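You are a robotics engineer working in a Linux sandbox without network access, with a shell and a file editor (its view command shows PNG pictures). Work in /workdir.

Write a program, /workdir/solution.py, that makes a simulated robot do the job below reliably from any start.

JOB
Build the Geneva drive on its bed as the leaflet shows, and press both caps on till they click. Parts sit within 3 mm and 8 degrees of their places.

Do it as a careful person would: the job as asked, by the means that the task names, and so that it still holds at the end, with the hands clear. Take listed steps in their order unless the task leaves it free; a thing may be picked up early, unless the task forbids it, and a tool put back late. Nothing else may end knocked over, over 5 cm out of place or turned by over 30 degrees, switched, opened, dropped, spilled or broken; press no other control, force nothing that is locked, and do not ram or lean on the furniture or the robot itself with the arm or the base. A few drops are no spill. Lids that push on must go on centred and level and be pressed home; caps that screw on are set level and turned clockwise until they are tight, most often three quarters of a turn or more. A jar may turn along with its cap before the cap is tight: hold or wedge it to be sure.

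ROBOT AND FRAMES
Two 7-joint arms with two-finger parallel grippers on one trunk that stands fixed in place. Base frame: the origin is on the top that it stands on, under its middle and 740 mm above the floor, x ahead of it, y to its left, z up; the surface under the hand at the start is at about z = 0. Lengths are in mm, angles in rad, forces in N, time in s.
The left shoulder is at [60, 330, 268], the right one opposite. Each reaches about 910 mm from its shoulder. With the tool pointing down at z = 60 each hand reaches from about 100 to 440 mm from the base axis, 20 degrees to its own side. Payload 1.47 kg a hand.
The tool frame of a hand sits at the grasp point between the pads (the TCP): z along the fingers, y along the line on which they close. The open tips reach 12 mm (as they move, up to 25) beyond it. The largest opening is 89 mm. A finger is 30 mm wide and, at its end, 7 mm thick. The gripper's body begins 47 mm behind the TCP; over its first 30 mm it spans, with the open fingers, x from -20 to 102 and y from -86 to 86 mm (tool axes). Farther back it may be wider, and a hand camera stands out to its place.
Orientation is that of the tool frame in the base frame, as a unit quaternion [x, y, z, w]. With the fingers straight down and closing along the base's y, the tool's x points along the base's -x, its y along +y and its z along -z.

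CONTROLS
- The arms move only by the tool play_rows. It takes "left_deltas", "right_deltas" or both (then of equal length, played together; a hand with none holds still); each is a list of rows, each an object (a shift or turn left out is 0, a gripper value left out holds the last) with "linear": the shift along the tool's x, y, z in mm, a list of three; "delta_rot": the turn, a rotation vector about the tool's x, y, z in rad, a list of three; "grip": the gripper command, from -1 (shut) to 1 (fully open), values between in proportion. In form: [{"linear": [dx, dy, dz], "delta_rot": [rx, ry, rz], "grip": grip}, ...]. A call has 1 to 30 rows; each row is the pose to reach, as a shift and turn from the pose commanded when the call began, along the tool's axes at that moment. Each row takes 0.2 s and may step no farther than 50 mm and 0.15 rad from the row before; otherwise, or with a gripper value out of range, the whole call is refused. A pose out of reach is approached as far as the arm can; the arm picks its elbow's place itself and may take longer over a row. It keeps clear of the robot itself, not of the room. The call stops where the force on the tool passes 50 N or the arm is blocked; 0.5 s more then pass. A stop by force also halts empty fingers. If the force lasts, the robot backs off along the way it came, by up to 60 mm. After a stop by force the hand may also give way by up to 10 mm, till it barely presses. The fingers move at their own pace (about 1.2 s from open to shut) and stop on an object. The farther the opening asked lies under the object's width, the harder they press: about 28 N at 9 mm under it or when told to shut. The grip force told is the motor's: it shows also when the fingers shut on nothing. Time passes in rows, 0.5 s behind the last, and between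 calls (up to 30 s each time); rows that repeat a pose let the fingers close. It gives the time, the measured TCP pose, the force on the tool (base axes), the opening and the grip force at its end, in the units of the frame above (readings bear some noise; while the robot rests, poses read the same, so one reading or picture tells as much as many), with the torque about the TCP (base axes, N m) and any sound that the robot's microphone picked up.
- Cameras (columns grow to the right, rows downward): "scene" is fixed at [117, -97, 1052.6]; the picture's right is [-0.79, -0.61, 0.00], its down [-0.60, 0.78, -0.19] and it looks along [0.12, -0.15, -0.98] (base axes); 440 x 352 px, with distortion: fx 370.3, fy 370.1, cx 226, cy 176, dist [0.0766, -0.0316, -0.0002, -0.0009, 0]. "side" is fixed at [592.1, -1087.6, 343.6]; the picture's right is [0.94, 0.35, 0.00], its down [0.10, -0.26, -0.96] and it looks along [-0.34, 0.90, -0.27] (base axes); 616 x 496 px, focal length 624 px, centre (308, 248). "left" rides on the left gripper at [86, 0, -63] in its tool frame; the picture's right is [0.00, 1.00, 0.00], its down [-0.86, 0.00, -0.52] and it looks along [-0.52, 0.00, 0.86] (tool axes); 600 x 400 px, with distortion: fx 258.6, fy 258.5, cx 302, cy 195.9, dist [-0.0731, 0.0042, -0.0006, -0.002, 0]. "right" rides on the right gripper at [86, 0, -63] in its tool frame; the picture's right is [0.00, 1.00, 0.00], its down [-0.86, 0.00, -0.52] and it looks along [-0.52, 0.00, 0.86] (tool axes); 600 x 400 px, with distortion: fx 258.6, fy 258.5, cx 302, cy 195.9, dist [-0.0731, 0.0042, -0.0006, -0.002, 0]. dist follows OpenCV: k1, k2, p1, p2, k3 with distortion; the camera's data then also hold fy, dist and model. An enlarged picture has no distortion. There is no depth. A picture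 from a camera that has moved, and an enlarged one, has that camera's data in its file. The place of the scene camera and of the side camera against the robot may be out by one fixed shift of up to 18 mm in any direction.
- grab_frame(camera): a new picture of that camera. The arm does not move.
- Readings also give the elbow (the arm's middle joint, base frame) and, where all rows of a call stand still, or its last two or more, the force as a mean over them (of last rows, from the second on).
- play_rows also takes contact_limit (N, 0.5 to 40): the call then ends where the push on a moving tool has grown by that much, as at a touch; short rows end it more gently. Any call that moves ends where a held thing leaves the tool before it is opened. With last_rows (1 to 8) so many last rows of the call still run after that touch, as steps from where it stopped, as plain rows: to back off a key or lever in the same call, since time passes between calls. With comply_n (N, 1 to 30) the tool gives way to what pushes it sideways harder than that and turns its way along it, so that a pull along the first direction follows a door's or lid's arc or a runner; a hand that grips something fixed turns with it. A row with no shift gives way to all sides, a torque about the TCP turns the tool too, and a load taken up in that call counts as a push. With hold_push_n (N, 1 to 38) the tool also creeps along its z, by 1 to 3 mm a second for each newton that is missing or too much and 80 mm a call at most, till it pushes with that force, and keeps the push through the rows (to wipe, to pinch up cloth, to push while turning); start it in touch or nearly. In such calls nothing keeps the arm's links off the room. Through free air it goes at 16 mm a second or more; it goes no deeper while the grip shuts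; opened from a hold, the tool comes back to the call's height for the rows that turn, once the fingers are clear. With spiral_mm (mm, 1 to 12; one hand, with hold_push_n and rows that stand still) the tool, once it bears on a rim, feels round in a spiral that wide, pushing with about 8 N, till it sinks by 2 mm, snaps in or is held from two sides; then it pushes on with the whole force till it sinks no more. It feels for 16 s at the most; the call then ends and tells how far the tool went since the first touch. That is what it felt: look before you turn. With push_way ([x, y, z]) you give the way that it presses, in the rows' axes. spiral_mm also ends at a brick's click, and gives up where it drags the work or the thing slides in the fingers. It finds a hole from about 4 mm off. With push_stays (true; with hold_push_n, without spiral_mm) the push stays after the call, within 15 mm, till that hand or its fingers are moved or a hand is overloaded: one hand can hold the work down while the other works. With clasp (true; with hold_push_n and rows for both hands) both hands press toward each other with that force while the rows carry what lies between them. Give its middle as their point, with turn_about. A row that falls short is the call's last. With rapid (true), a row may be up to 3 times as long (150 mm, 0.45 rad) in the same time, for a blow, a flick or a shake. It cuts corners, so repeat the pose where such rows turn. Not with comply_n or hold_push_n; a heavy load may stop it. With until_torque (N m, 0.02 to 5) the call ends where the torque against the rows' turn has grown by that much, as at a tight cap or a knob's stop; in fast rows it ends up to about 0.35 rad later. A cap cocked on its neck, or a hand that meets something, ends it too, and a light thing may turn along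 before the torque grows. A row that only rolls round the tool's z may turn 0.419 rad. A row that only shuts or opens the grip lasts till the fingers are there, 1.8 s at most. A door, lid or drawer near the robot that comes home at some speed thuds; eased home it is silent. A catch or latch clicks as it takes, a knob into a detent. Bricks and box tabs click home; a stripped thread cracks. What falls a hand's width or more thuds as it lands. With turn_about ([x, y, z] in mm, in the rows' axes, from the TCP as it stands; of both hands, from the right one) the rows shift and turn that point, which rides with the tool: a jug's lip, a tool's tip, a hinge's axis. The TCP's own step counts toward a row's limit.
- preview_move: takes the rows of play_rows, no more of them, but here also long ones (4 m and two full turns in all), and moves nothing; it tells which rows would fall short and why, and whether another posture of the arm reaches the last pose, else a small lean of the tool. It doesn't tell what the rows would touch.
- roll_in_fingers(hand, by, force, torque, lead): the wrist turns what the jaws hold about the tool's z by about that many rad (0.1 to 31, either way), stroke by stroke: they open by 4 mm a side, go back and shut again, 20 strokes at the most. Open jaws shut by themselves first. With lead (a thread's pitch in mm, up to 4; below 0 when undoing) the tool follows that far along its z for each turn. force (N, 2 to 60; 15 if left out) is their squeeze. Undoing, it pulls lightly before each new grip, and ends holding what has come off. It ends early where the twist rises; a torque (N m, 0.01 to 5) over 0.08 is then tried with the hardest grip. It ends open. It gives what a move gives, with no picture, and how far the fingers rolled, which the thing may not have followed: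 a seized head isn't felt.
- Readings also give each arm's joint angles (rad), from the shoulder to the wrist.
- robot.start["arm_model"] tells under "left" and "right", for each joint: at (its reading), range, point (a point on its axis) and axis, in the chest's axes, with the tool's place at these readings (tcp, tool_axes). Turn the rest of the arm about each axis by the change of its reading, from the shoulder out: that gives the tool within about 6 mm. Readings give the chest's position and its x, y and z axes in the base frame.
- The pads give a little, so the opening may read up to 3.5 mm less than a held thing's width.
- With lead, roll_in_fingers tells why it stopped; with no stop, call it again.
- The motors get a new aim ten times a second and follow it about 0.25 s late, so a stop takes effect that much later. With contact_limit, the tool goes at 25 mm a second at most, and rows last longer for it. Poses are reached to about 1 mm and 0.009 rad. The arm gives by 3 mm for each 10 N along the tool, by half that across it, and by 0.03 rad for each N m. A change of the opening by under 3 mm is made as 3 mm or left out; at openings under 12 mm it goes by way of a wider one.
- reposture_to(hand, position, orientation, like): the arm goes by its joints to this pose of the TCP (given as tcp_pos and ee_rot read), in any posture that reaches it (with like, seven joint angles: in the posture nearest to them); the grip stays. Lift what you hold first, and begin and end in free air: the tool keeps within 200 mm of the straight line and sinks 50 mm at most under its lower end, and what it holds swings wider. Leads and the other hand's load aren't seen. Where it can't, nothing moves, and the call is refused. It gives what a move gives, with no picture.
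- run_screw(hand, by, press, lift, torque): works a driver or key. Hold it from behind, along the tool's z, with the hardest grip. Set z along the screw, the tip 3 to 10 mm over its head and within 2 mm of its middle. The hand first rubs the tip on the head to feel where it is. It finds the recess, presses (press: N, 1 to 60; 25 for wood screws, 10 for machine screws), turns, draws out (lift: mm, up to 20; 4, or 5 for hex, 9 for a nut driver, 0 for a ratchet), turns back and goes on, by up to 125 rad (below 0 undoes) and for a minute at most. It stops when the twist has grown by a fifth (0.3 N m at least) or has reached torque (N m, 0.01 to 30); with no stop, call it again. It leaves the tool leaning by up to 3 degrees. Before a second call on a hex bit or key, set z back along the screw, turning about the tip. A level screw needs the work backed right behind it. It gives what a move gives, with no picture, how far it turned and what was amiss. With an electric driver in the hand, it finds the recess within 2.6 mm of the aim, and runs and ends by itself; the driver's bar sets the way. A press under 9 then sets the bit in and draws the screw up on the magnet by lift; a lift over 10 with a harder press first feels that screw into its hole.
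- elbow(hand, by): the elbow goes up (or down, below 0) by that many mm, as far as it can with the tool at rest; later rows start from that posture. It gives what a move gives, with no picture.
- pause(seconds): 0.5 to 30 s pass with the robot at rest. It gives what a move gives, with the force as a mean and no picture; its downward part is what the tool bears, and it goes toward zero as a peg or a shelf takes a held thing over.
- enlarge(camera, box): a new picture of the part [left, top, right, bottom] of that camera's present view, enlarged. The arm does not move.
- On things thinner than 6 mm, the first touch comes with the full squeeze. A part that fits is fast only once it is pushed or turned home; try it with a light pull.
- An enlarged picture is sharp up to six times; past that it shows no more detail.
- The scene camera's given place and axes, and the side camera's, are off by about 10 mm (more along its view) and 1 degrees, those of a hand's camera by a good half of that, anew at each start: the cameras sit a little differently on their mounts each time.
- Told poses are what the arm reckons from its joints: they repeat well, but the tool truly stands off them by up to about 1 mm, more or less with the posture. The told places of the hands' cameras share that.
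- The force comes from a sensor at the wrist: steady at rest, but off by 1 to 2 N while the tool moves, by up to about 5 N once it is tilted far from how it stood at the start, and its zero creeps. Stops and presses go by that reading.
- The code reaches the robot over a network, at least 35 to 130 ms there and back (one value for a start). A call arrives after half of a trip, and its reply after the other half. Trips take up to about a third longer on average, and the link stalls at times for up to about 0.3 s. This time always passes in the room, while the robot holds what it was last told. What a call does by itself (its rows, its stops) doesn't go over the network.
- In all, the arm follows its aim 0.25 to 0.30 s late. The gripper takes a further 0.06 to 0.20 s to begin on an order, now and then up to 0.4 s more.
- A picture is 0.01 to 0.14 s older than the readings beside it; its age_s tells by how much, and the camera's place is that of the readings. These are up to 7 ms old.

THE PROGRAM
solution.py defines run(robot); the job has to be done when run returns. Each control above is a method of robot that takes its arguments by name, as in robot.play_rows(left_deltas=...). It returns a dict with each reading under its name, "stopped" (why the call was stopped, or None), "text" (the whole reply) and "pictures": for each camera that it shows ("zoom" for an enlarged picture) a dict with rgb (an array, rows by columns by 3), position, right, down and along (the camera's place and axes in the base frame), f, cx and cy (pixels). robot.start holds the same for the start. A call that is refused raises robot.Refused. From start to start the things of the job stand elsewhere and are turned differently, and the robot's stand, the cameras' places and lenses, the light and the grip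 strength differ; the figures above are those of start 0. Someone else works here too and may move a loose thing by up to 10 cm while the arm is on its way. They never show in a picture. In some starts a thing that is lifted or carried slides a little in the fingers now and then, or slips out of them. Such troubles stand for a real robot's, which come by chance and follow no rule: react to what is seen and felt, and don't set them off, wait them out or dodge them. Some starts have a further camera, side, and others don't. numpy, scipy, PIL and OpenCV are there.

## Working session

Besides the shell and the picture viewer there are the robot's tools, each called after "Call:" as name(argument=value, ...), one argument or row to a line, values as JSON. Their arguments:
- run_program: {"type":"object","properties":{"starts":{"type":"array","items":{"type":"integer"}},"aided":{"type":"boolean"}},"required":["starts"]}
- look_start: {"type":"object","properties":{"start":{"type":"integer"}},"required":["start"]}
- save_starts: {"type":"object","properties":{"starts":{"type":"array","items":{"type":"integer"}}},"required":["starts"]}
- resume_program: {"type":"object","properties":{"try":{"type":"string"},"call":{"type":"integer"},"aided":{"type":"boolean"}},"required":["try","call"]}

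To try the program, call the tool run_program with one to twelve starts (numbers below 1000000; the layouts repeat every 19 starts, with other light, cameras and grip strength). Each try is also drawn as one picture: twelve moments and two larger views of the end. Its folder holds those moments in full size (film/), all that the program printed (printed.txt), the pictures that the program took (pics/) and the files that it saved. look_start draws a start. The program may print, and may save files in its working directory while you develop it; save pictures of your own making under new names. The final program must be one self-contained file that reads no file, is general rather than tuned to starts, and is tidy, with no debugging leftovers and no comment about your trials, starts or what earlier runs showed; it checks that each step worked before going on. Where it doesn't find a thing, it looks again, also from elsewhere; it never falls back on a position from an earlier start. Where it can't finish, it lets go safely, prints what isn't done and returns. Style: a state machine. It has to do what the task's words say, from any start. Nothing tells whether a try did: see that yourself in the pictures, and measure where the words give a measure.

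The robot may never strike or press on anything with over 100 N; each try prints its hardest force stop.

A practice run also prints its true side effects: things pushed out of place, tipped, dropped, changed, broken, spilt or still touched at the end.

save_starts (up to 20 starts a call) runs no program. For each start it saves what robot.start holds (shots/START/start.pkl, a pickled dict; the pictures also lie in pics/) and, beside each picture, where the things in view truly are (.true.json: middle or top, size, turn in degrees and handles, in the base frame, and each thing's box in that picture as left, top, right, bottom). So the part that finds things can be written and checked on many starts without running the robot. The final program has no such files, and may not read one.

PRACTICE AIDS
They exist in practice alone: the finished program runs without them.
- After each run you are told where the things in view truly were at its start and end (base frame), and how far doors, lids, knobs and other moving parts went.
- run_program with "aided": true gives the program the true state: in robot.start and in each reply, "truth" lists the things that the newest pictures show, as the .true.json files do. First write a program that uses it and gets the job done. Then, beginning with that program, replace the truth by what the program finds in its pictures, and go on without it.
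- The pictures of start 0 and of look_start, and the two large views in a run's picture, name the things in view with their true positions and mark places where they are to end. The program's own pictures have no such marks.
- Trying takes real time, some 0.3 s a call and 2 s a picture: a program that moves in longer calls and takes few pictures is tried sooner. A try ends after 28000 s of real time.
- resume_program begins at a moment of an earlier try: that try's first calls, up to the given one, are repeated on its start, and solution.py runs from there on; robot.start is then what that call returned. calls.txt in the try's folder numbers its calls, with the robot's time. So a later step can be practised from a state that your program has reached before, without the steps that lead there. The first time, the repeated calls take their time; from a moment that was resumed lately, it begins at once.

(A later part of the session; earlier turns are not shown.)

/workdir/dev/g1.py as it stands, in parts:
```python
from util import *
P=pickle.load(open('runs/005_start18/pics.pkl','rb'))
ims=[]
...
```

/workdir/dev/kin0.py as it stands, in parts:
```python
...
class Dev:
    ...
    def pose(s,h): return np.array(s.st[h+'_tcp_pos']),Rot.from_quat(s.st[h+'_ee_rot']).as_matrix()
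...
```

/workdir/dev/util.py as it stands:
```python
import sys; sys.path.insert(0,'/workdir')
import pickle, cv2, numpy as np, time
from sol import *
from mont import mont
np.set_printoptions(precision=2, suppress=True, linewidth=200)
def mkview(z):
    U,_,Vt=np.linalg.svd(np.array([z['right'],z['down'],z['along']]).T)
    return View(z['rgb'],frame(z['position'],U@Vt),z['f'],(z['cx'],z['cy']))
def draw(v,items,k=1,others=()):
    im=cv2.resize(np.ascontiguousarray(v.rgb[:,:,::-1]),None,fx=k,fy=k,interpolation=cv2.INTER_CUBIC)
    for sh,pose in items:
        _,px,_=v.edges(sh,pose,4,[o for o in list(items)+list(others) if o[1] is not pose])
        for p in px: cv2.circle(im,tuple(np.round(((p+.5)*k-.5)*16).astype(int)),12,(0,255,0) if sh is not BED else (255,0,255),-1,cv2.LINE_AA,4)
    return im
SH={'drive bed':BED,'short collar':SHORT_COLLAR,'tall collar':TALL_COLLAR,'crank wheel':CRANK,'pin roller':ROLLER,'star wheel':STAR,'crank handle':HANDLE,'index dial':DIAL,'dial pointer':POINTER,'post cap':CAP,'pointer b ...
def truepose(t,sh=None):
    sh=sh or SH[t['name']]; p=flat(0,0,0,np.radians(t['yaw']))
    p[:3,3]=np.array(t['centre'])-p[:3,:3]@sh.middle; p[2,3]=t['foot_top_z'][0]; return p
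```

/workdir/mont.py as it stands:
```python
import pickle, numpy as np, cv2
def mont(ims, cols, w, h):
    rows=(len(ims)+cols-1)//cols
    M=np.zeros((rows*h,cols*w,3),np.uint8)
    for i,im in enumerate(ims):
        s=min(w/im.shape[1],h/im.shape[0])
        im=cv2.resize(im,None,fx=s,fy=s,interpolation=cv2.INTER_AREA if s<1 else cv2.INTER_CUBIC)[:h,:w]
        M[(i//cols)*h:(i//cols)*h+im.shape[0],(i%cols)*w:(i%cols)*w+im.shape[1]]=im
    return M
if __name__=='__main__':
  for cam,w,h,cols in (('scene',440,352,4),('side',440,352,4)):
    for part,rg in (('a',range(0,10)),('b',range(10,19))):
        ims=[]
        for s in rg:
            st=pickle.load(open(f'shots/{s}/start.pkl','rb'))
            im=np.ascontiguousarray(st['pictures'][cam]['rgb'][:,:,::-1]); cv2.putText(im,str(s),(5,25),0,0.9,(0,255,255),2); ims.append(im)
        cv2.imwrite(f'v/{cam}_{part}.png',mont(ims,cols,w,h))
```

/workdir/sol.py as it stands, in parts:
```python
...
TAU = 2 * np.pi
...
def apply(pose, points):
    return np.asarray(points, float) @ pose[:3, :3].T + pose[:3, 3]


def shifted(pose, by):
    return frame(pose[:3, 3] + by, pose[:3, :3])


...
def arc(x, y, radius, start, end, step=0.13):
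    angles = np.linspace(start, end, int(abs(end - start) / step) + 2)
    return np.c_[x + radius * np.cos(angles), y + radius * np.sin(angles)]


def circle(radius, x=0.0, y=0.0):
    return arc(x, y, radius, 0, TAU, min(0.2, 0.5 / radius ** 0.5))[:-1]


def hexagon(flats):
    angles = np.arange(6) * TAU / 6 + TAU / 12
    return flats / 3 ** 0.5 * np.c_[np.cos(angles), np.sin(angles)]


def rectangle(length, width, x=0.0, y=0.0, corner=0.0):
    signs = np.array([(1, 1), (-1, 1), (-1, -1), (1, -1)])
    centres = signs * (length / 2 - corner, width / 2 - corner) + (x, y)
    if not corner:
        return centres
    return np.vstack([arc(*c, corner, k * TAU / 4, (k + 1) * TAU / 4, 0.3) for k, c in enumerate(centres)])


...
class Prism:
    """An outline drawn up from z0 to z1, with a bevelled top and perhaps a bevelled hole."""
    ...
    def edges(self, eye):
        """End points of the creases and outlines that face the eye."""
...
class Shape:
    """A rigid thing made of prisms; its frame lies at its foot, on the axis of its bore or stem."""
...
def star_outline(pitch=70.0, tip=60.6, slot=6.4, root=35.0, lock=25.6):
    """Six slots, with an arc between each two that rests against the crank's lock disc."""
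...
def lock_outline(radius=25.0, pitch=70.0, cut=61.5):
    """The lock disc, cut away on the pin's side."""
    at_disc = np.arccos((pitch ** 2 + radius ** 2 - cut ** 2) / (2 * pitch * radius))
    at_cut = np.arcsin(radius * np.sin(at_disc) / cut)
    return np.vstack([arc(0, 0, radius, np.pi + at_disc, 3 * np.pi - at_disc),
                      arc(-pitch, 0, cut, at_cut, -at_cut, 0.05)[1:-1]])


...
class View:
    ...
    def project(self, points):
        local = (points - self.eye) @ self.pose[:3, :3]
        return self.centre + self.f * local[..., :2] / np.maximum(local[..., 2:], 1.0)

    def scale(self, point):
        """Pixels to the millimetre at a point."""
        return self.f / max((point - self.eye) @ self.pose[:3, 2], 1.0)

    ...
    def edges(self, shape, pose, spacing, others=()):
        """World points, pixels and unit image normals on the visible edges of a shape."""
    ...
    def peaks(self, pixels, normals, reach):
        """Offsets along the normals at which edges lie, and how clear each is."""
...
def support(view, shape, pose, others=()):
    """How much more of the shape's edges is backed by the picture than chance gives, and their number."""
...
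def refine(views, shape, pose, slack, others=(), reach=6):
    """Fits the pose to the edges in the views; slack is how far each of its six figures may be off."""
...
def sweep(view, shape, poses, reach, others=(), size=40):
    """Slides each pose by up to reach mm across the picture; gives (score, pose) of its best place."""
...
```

View /workdir/v/z.png

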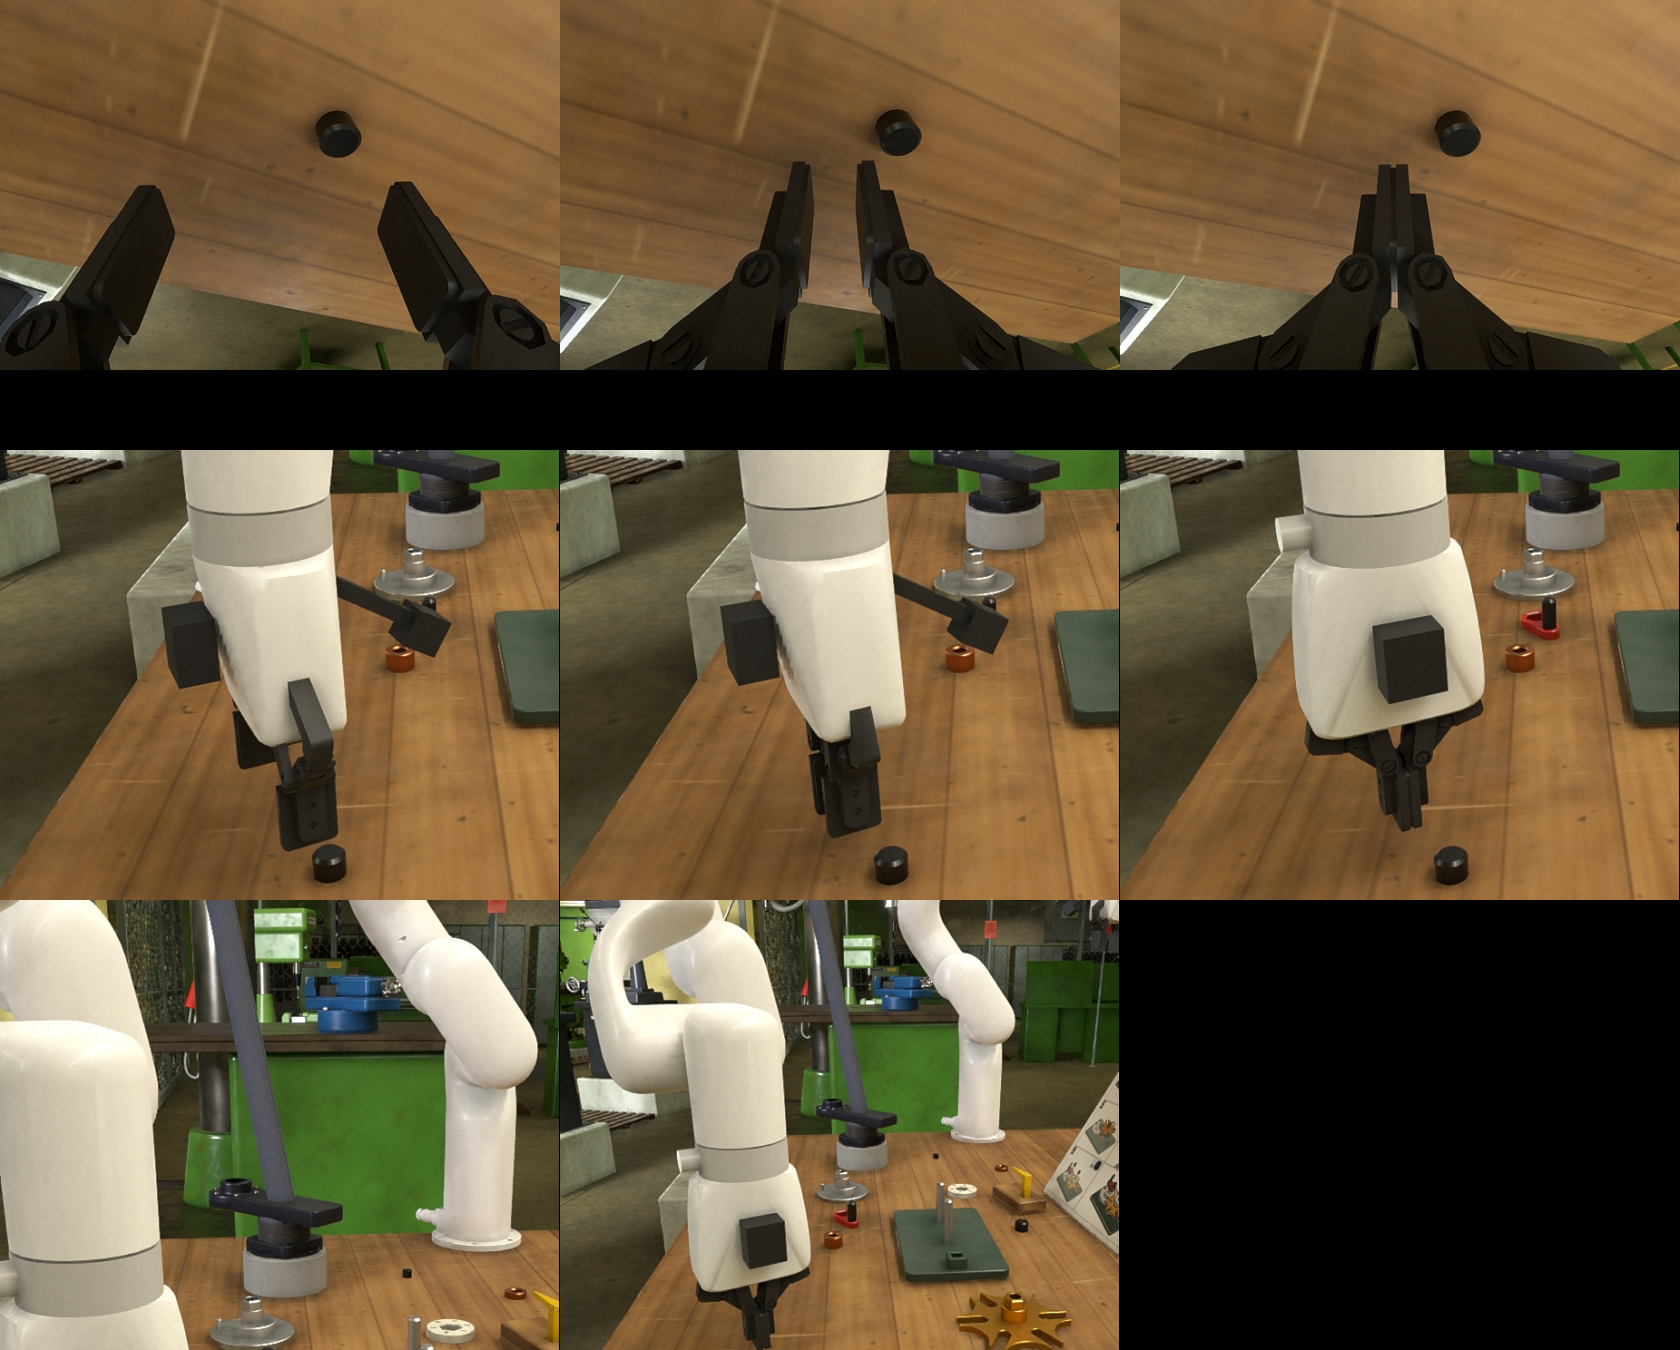

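```bash
cd /workdir; cat > dev/dims.py <<'E'
from util import *
import sys
P=pickle.load(open('runs/005_start18/pics.pkl','rb'))+pickle.load(open('runs/007_start3/pics.pkl','rb'))
import json
T0=json.load(open('shots/0/pics/000_scene.true.json'))['things']
for i,tags in ((4,['drive bed']),(5,['star wheel']),(6,['crank wheel','crank handle']),(7,['dial pointer','index dial'])):
    z=json.load(open(f'runs/002_start0/pics/{i:03d}_zoom.json')); z['rgb']=cv2.imread(f'runs/002_start0/pics/{i:03d}_zoom.png')[:,:,::-1].copy()
    for tg in tags: P.append(dict(z,tag=tg,truth=T0,cam='side'))
def hnd(d):
    a=np.arccos(-(16-d['re'])/(42-d['re'])); L=42-d['re']
    return Shape(Prism(np.vstack([arc(0,0,16,-a,a),arc(-L,0,d['re'],a,TAU-a)]),0,d['t'],d['b'],hexagon(d['hx']),d['hb']),Prism(circle(d['kr'],-d['kx']),d['t'],40,d['kb']))
M={'drive bed':(dict(c=10,t=12,b=1,x1=-56,x2=14,h2=76,pr=6,pb=1.5,sx=88,sw=22,sh=26,sb=.6,hw=12.4,hb=1.4,h1=76),lambda d:Shape(Prism(rectangle(212,130,corner=d['c']),0,d['t'],d['b']),Prism(circle(d['pr'],d['x1']),d['t'],d['h1'],d['pb']),Prism(circle(d['pr'],d['x2']),d['t'],d['h2'],d['pb']),Prism(rectangle(d['sw'],d['sw'],d['sx']),d['t'],d['sh'],d['sb'],rectangle(d['hw'],d['hw'],d['sx']),d['hb']))),
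'crank wheel':(dict(t=8,b=.8,lr=25,cut=61.5,lz=18,lb=.6,pr=3,px=35,pz=19,pb=.8,hr=13,hz=33,hb=.6,hx=20,xb=1,br=6.2),lambda d:Shape(Prism(circle(44),0,d['t'],d['b']),Prism(lock_outline(d['lr'],70,d['cut']),d['t'],d['lz'],d['lb']),Prism(circle(d['pr'],-d['px']),d['t'],d['pz'],d['pb']),Prism(circle(d['hr']),d['lz']-3,d['hz'],d['hb']),Prism(hexagon(d['hx']),d['hz'],43,d['xb'],circle(d['br'])))),
'star wheel':(dict(slot=6.4,root=35,lock=25.6,t=8,b=.6,hr=14,hz=24,hb=.6,hx=20,xb=1,br=6.2),lambda d:Shape(Prism(star_outline(70,60.6,d['slot'],d['root'],d['lock']),0,d['t'],d['b']),Prism(circle(d['hr']),d['t'],d['hz'],d['hb']),Prism(hexagon(d['hx']),d['hz'],34,d['xb'],circle(d['br'])))),
'crank handle':(dict(re=10,t=10,b=.8,hx=20.4,hb=1.2,kr=7,kx=32,kb=2.5),hnd),
'index dial':(dict(b=.8,hx=20.4,hb=1.2,t=10),lambda d:Shape(Prism(circle(25),0,d['t'],d['b'],hexagon(d['hx']),d['hb']))),
'dial pointer':(dict(z=46,b=.5,tw=1,k=6,z0=14,sw=12),lambda d:Shape(Prism(rectangle(d['sw'],d['sw']),d['z0'],d['z']),Prism([(6,6),(-d['k'],6),(-43,d['tw']),(-43,-d['tw']),(-d['k'],-6),(6,-6)],d['z'],51,d['b']))),
'tall collar':(dict(b=.6,br=6.2,hb=1.4,t=17),lambda d:Shape(Prism(circle(13),0,d['t'],d['b'],circle(d['br']),d['hb']))),
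'short collar':(dict(b=.6,br=6.2,hb=1.4,t=8),lambda d:Shape(Prism(circle(13),0,d['t'],d['b'],circle(d['br']),d['hb']))),
'pin roller':(dict(b=.6,br=3.2,hb=.8,t=10),lambda d:Shape(Prism(circle(6),0,d['t'],d['b'],circle(d['br']),d['hb']))),
'post cap':(dict(b=2,t=15),lambda d:Shape(Prism(circle(10),0,d['t'],d['b'])))}
def score(G,sh,w):
    s=0;n=0
    for vs,p in G:
        for v in vs:
            _,px,nm=v.edges(sh,p,4)
            if len(px)<5: continue
            o,c=v.peaks(px,nm,4); s+=((c*np.exp(-.5*(o/w)**2)).max(1)-0.3).sum(); n+=len(px)
    return s
for name in sys.argv[1:]:
    name,*ov=name.split(','); d,mk=M[name]; d.update({o.split('=')[0]:float(o.split('=')[1]) for o in ov}); sh=mk(d); g={}
    for z in P:
        if z['tag']==name: g.setdefault(tuple(np.round(np.array(z['position'])/3)),[]).append(z)
    G=[]
    for zs in g.values():
        vs=[mkview(z) for z in zs]; ts=[t for t in zs[0]['truth'] or [] if t['name']==name]
        if not ts: continue
        t=min(ts,key=lambda t:norm(vs[0].project(np.array(t['centre']))-vs[0].size/2)); t=dict(t)
        if name in('crank wheel','crank handle'): t['yaw']+=180
        p=truepose(t,SH[name]); side=zs[0]['cam']=='side'
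        v=vs[0]; c=apply(p,sh.middle)
        if side:
            best=None
            for du in range(-30,31,12):
              for dv in range(-30,31,12):
                v.pose=v.pose; 
            sc,q=sweep(v,sh,[p],35)[0]; dpx=v.project(apply(q,sh.middle))-v.project(c); p=shifted(p,v.pose[:3,:2]@dpx/v.scale(c))
        else: p=sweep(v,sh,[p],12)[0][1]
        p=refine(vs[:1],sh,p,[10,10,10,.01,.01,.02],reach=10); p=refine(vs,sh,p,[5,5,5,.01,.01,.02],reach=8); G.append([vs,p])
    for rnd,(span,w) in enumerate(((3,1.5),(2,1.2),(.8,1),(.4,.8),(.2,.8))):
        for k in d:
            vals=[x for x in d[k]+np.linspace(-span,span,11) if x>=0.15 or k[0]=='x' and k!='xb']
            d[k]=max(vals,key=lambda x:score(G,mk({**d,k:x}),w))
        sh=mk(d)
        for e in G: e[1]=refine(e[0],sh,e[1],[5,5,5,.01,.01,.02])
    print(name,{k:round(float(x),2) for k,x in d.items()},[round(support(vs[0],sh,p)[0],2) for vs,p in G],flush=True)
    cv2.imwrite('v/d_'+name.split()[-1]+name[0]+'.png',mont([draw(v,[(sh,p)]) for vs,p in G for v in vs][:12],3,600,400))
E
(python3 dev/dims.py 'drive bed' 'index dial' 'post cap' 'pin roller' & python3 dev/dims.py 'crank wheel' 'star wheel' 'crank handle,hx=22,re=9,kx=33' 'dial pointer' 'tall collar' 'short collar'; wait)
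```

```text
crank wheel {'t': 8.0, 'b': 0.76, 'lr': 24.44, 'cut': 61.5, 'lz': 19.0, 'lb': 0.8, 'pr': 3.08, 'px': 35.0, 'pz': 20.08, 'pb': 1.04, 'hr': 12.04, 'hz': 33.12, 'hb': 0.64, 'hx': 20.0, 'xb': 1.28, 'br': 6.2} [0.67, 0.76, 0.7, 0.68, 0.74, 0.74]
star wheel {'slot': 6.52, 'root': 34.32, 'lock': 25.36, 't': 7.96, 'b': 0.48, 'hr': 13.92, 'hz': 23.92, 'hb': 0.6, 'hx': 19.96, 'xb': 1.32, 'br': 6.6} [0.86, 0.72, 0.78, 0.79, 0.81]
crank handle {'re': 10.44, 't': 10.0, 'b': 0.8, 'hx': 20.76, 'hb': 1.24, 'kr': 7.0, 'kx': 32.88, 'kb': 2.5} [0.81, 0.61, 0.84, 0.67, 0.77, 0.83]
dial pointer {'z': 45.64, 'b': 0.5, 'tw': 1.0, 'k': 6.36, 'z0': 13.92, 'sw': 11.8} [0.82, 0.65, 0.68, 0.76, 0.81, 0.69, 0.73]
tall collar {'b': 0.6, 'br': 6.24, 'hb': 1.24, 't': 17.0} [0.87, 0.73, 0.82, 0.73]
short collar {'b': 0.6, 'br': 6.24, 'hb': 1.24, 't': 8.0} [0.88, 0.74, 0.79, 0.78]
drive bed {'c': 10.08, 't': 12.0, 'b': 1.0, 'x1': -54.64, 'x2': 15.44, 'h2': 74.0, 'pr': 5.96, 'pb': 1.74, 'sx': 88.0, 'sw': 24.2, 'sh': 26.72, 'sb': 0.84, 'hw': 12.56, 'hb': 1.44, 'h1': 74.64} [0.83, 0.71, 0.62, 0.66, 0.79, 0.77, 0.67, 0.71, 0.69, 0.6]
index dial {'b': 0.8, 'hx': 20.56, 'hb': 1.24, 't': 10.0} [0.84, 0.77, 0.67, 0.76, 0.72, 0.79]
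post cap {'b': 2.0, 't': 15.0} [0.95, 0.78, 0.87, 0.74]
pin roller {'b': 0.48, 'br': 3.2, 'hb': 0.76, 't': 10.0} [0.91, 0.72, 0.84, 0.8]
```

View /workdir/v/d_bedd.png

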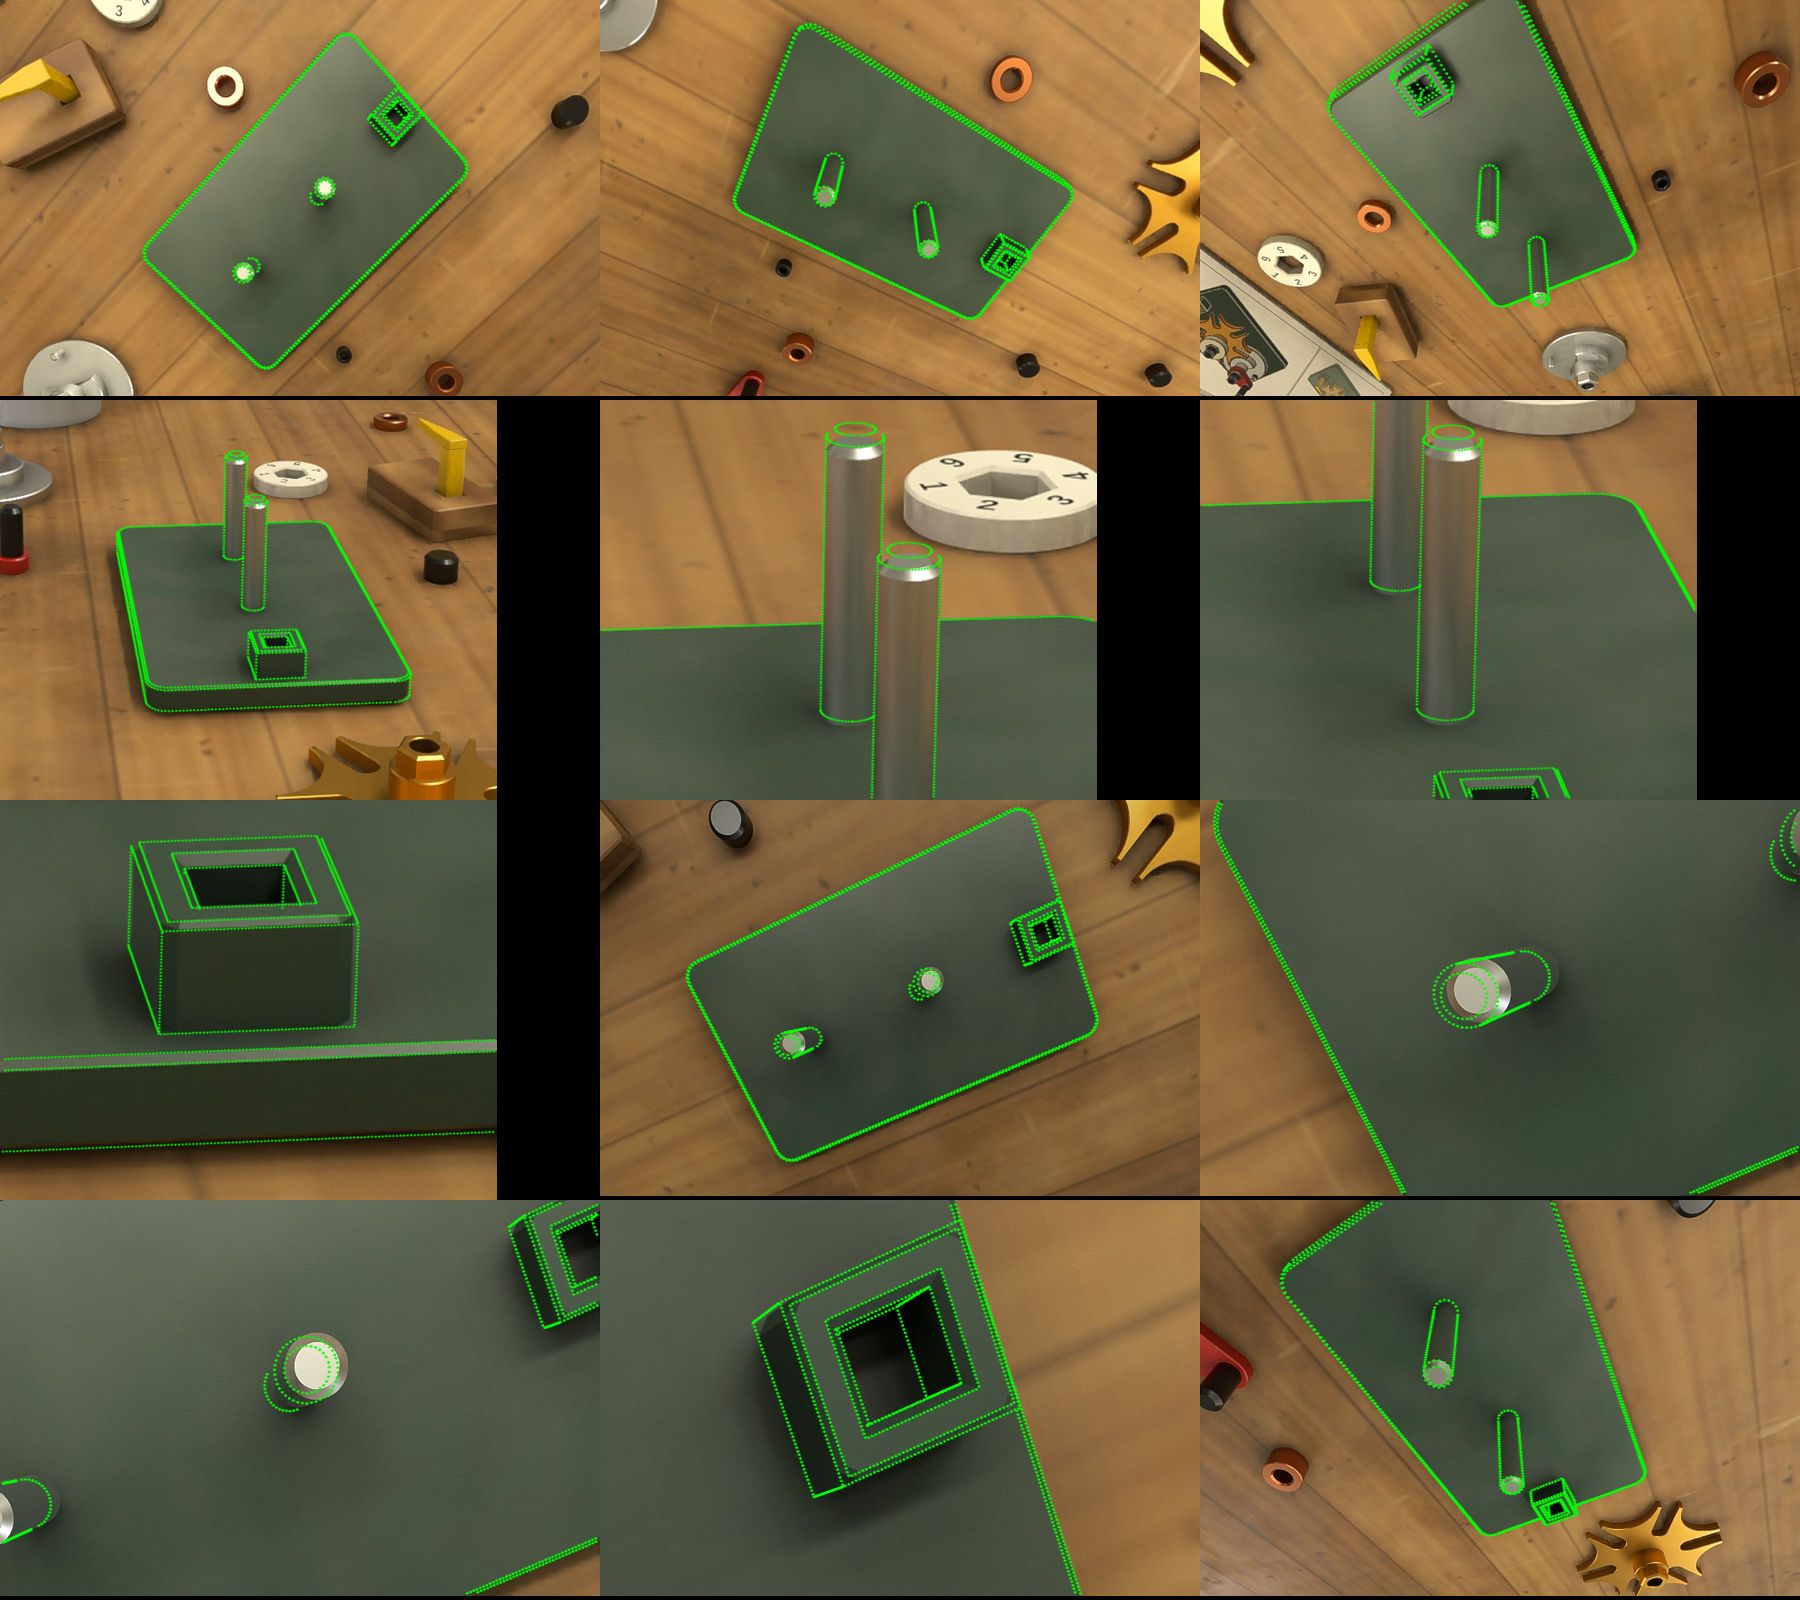

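```bash
cd /workdir; (python3 dev/dims.py 'drive bed,x1=-53,x2=17,h1=73,h2=73,pb=1.8,sw=24,sh=26,sb=.8,sx=88' & python3 dev/dims.py 'crank handle,hx=20.6,re=11,kx=32' 'star wheel,root=34,lock=25.2,xb=1.25'; wait); python3 -c "
import cv2
a=cv2.imread('v/d_bedd.png'); b=cv2.imread('v/d_wheels.png'); c=cv2.imread('v/d_handlec.png'); d=cv2.imread('v/d_wheelc.png')
import numpy as np
cv2.imwrite('v/z.png',np.vstack([a[800:1200],b[400:800],np.hstack([c[:400,:1200],d[400:800,1200:]])]))"
```

```text
crank handle {'re': 10.12, 't': 9.88, 'b': 0.8, 'hx': 20.68, 'hb': 1.24, 'kr': 7.0, 'kx': 32.0, 'kb': 2.5} [0.84, 0.7, 0.86, 0.71, 0.89, 0.83]
star wheel {'slot': 6.56, 'root': 34.44, 'lock': 25.2, 't': 8.0, 'b': 0.52, 'hr': 14.0, 'hz': 24.0, 'hb': 0.6, 'hx': 20.0, 'xb': 1.29, 'br': 6.64} [0.86, 0.71, 0.78, 0.78, 0.81]
drive bed {'c': 9.92, 't': 12.0, 'b': 1.0, 'x1': -52.8, 'x2': 17.16, 'h2': 72.84, 'pr': 6.0, 'pb': 1.8, 'sx': 88.0, 'sw': 24.16, 'sh': 26.28, 'sb': 0.8, 'hw': 12.6, 'hb': 1.4, 'h1': 72.8} [0.83, 0.74, 0.73, 0.66, 0.84, 0.81, 0.74, 0.79, 0.8, 0.63]
```

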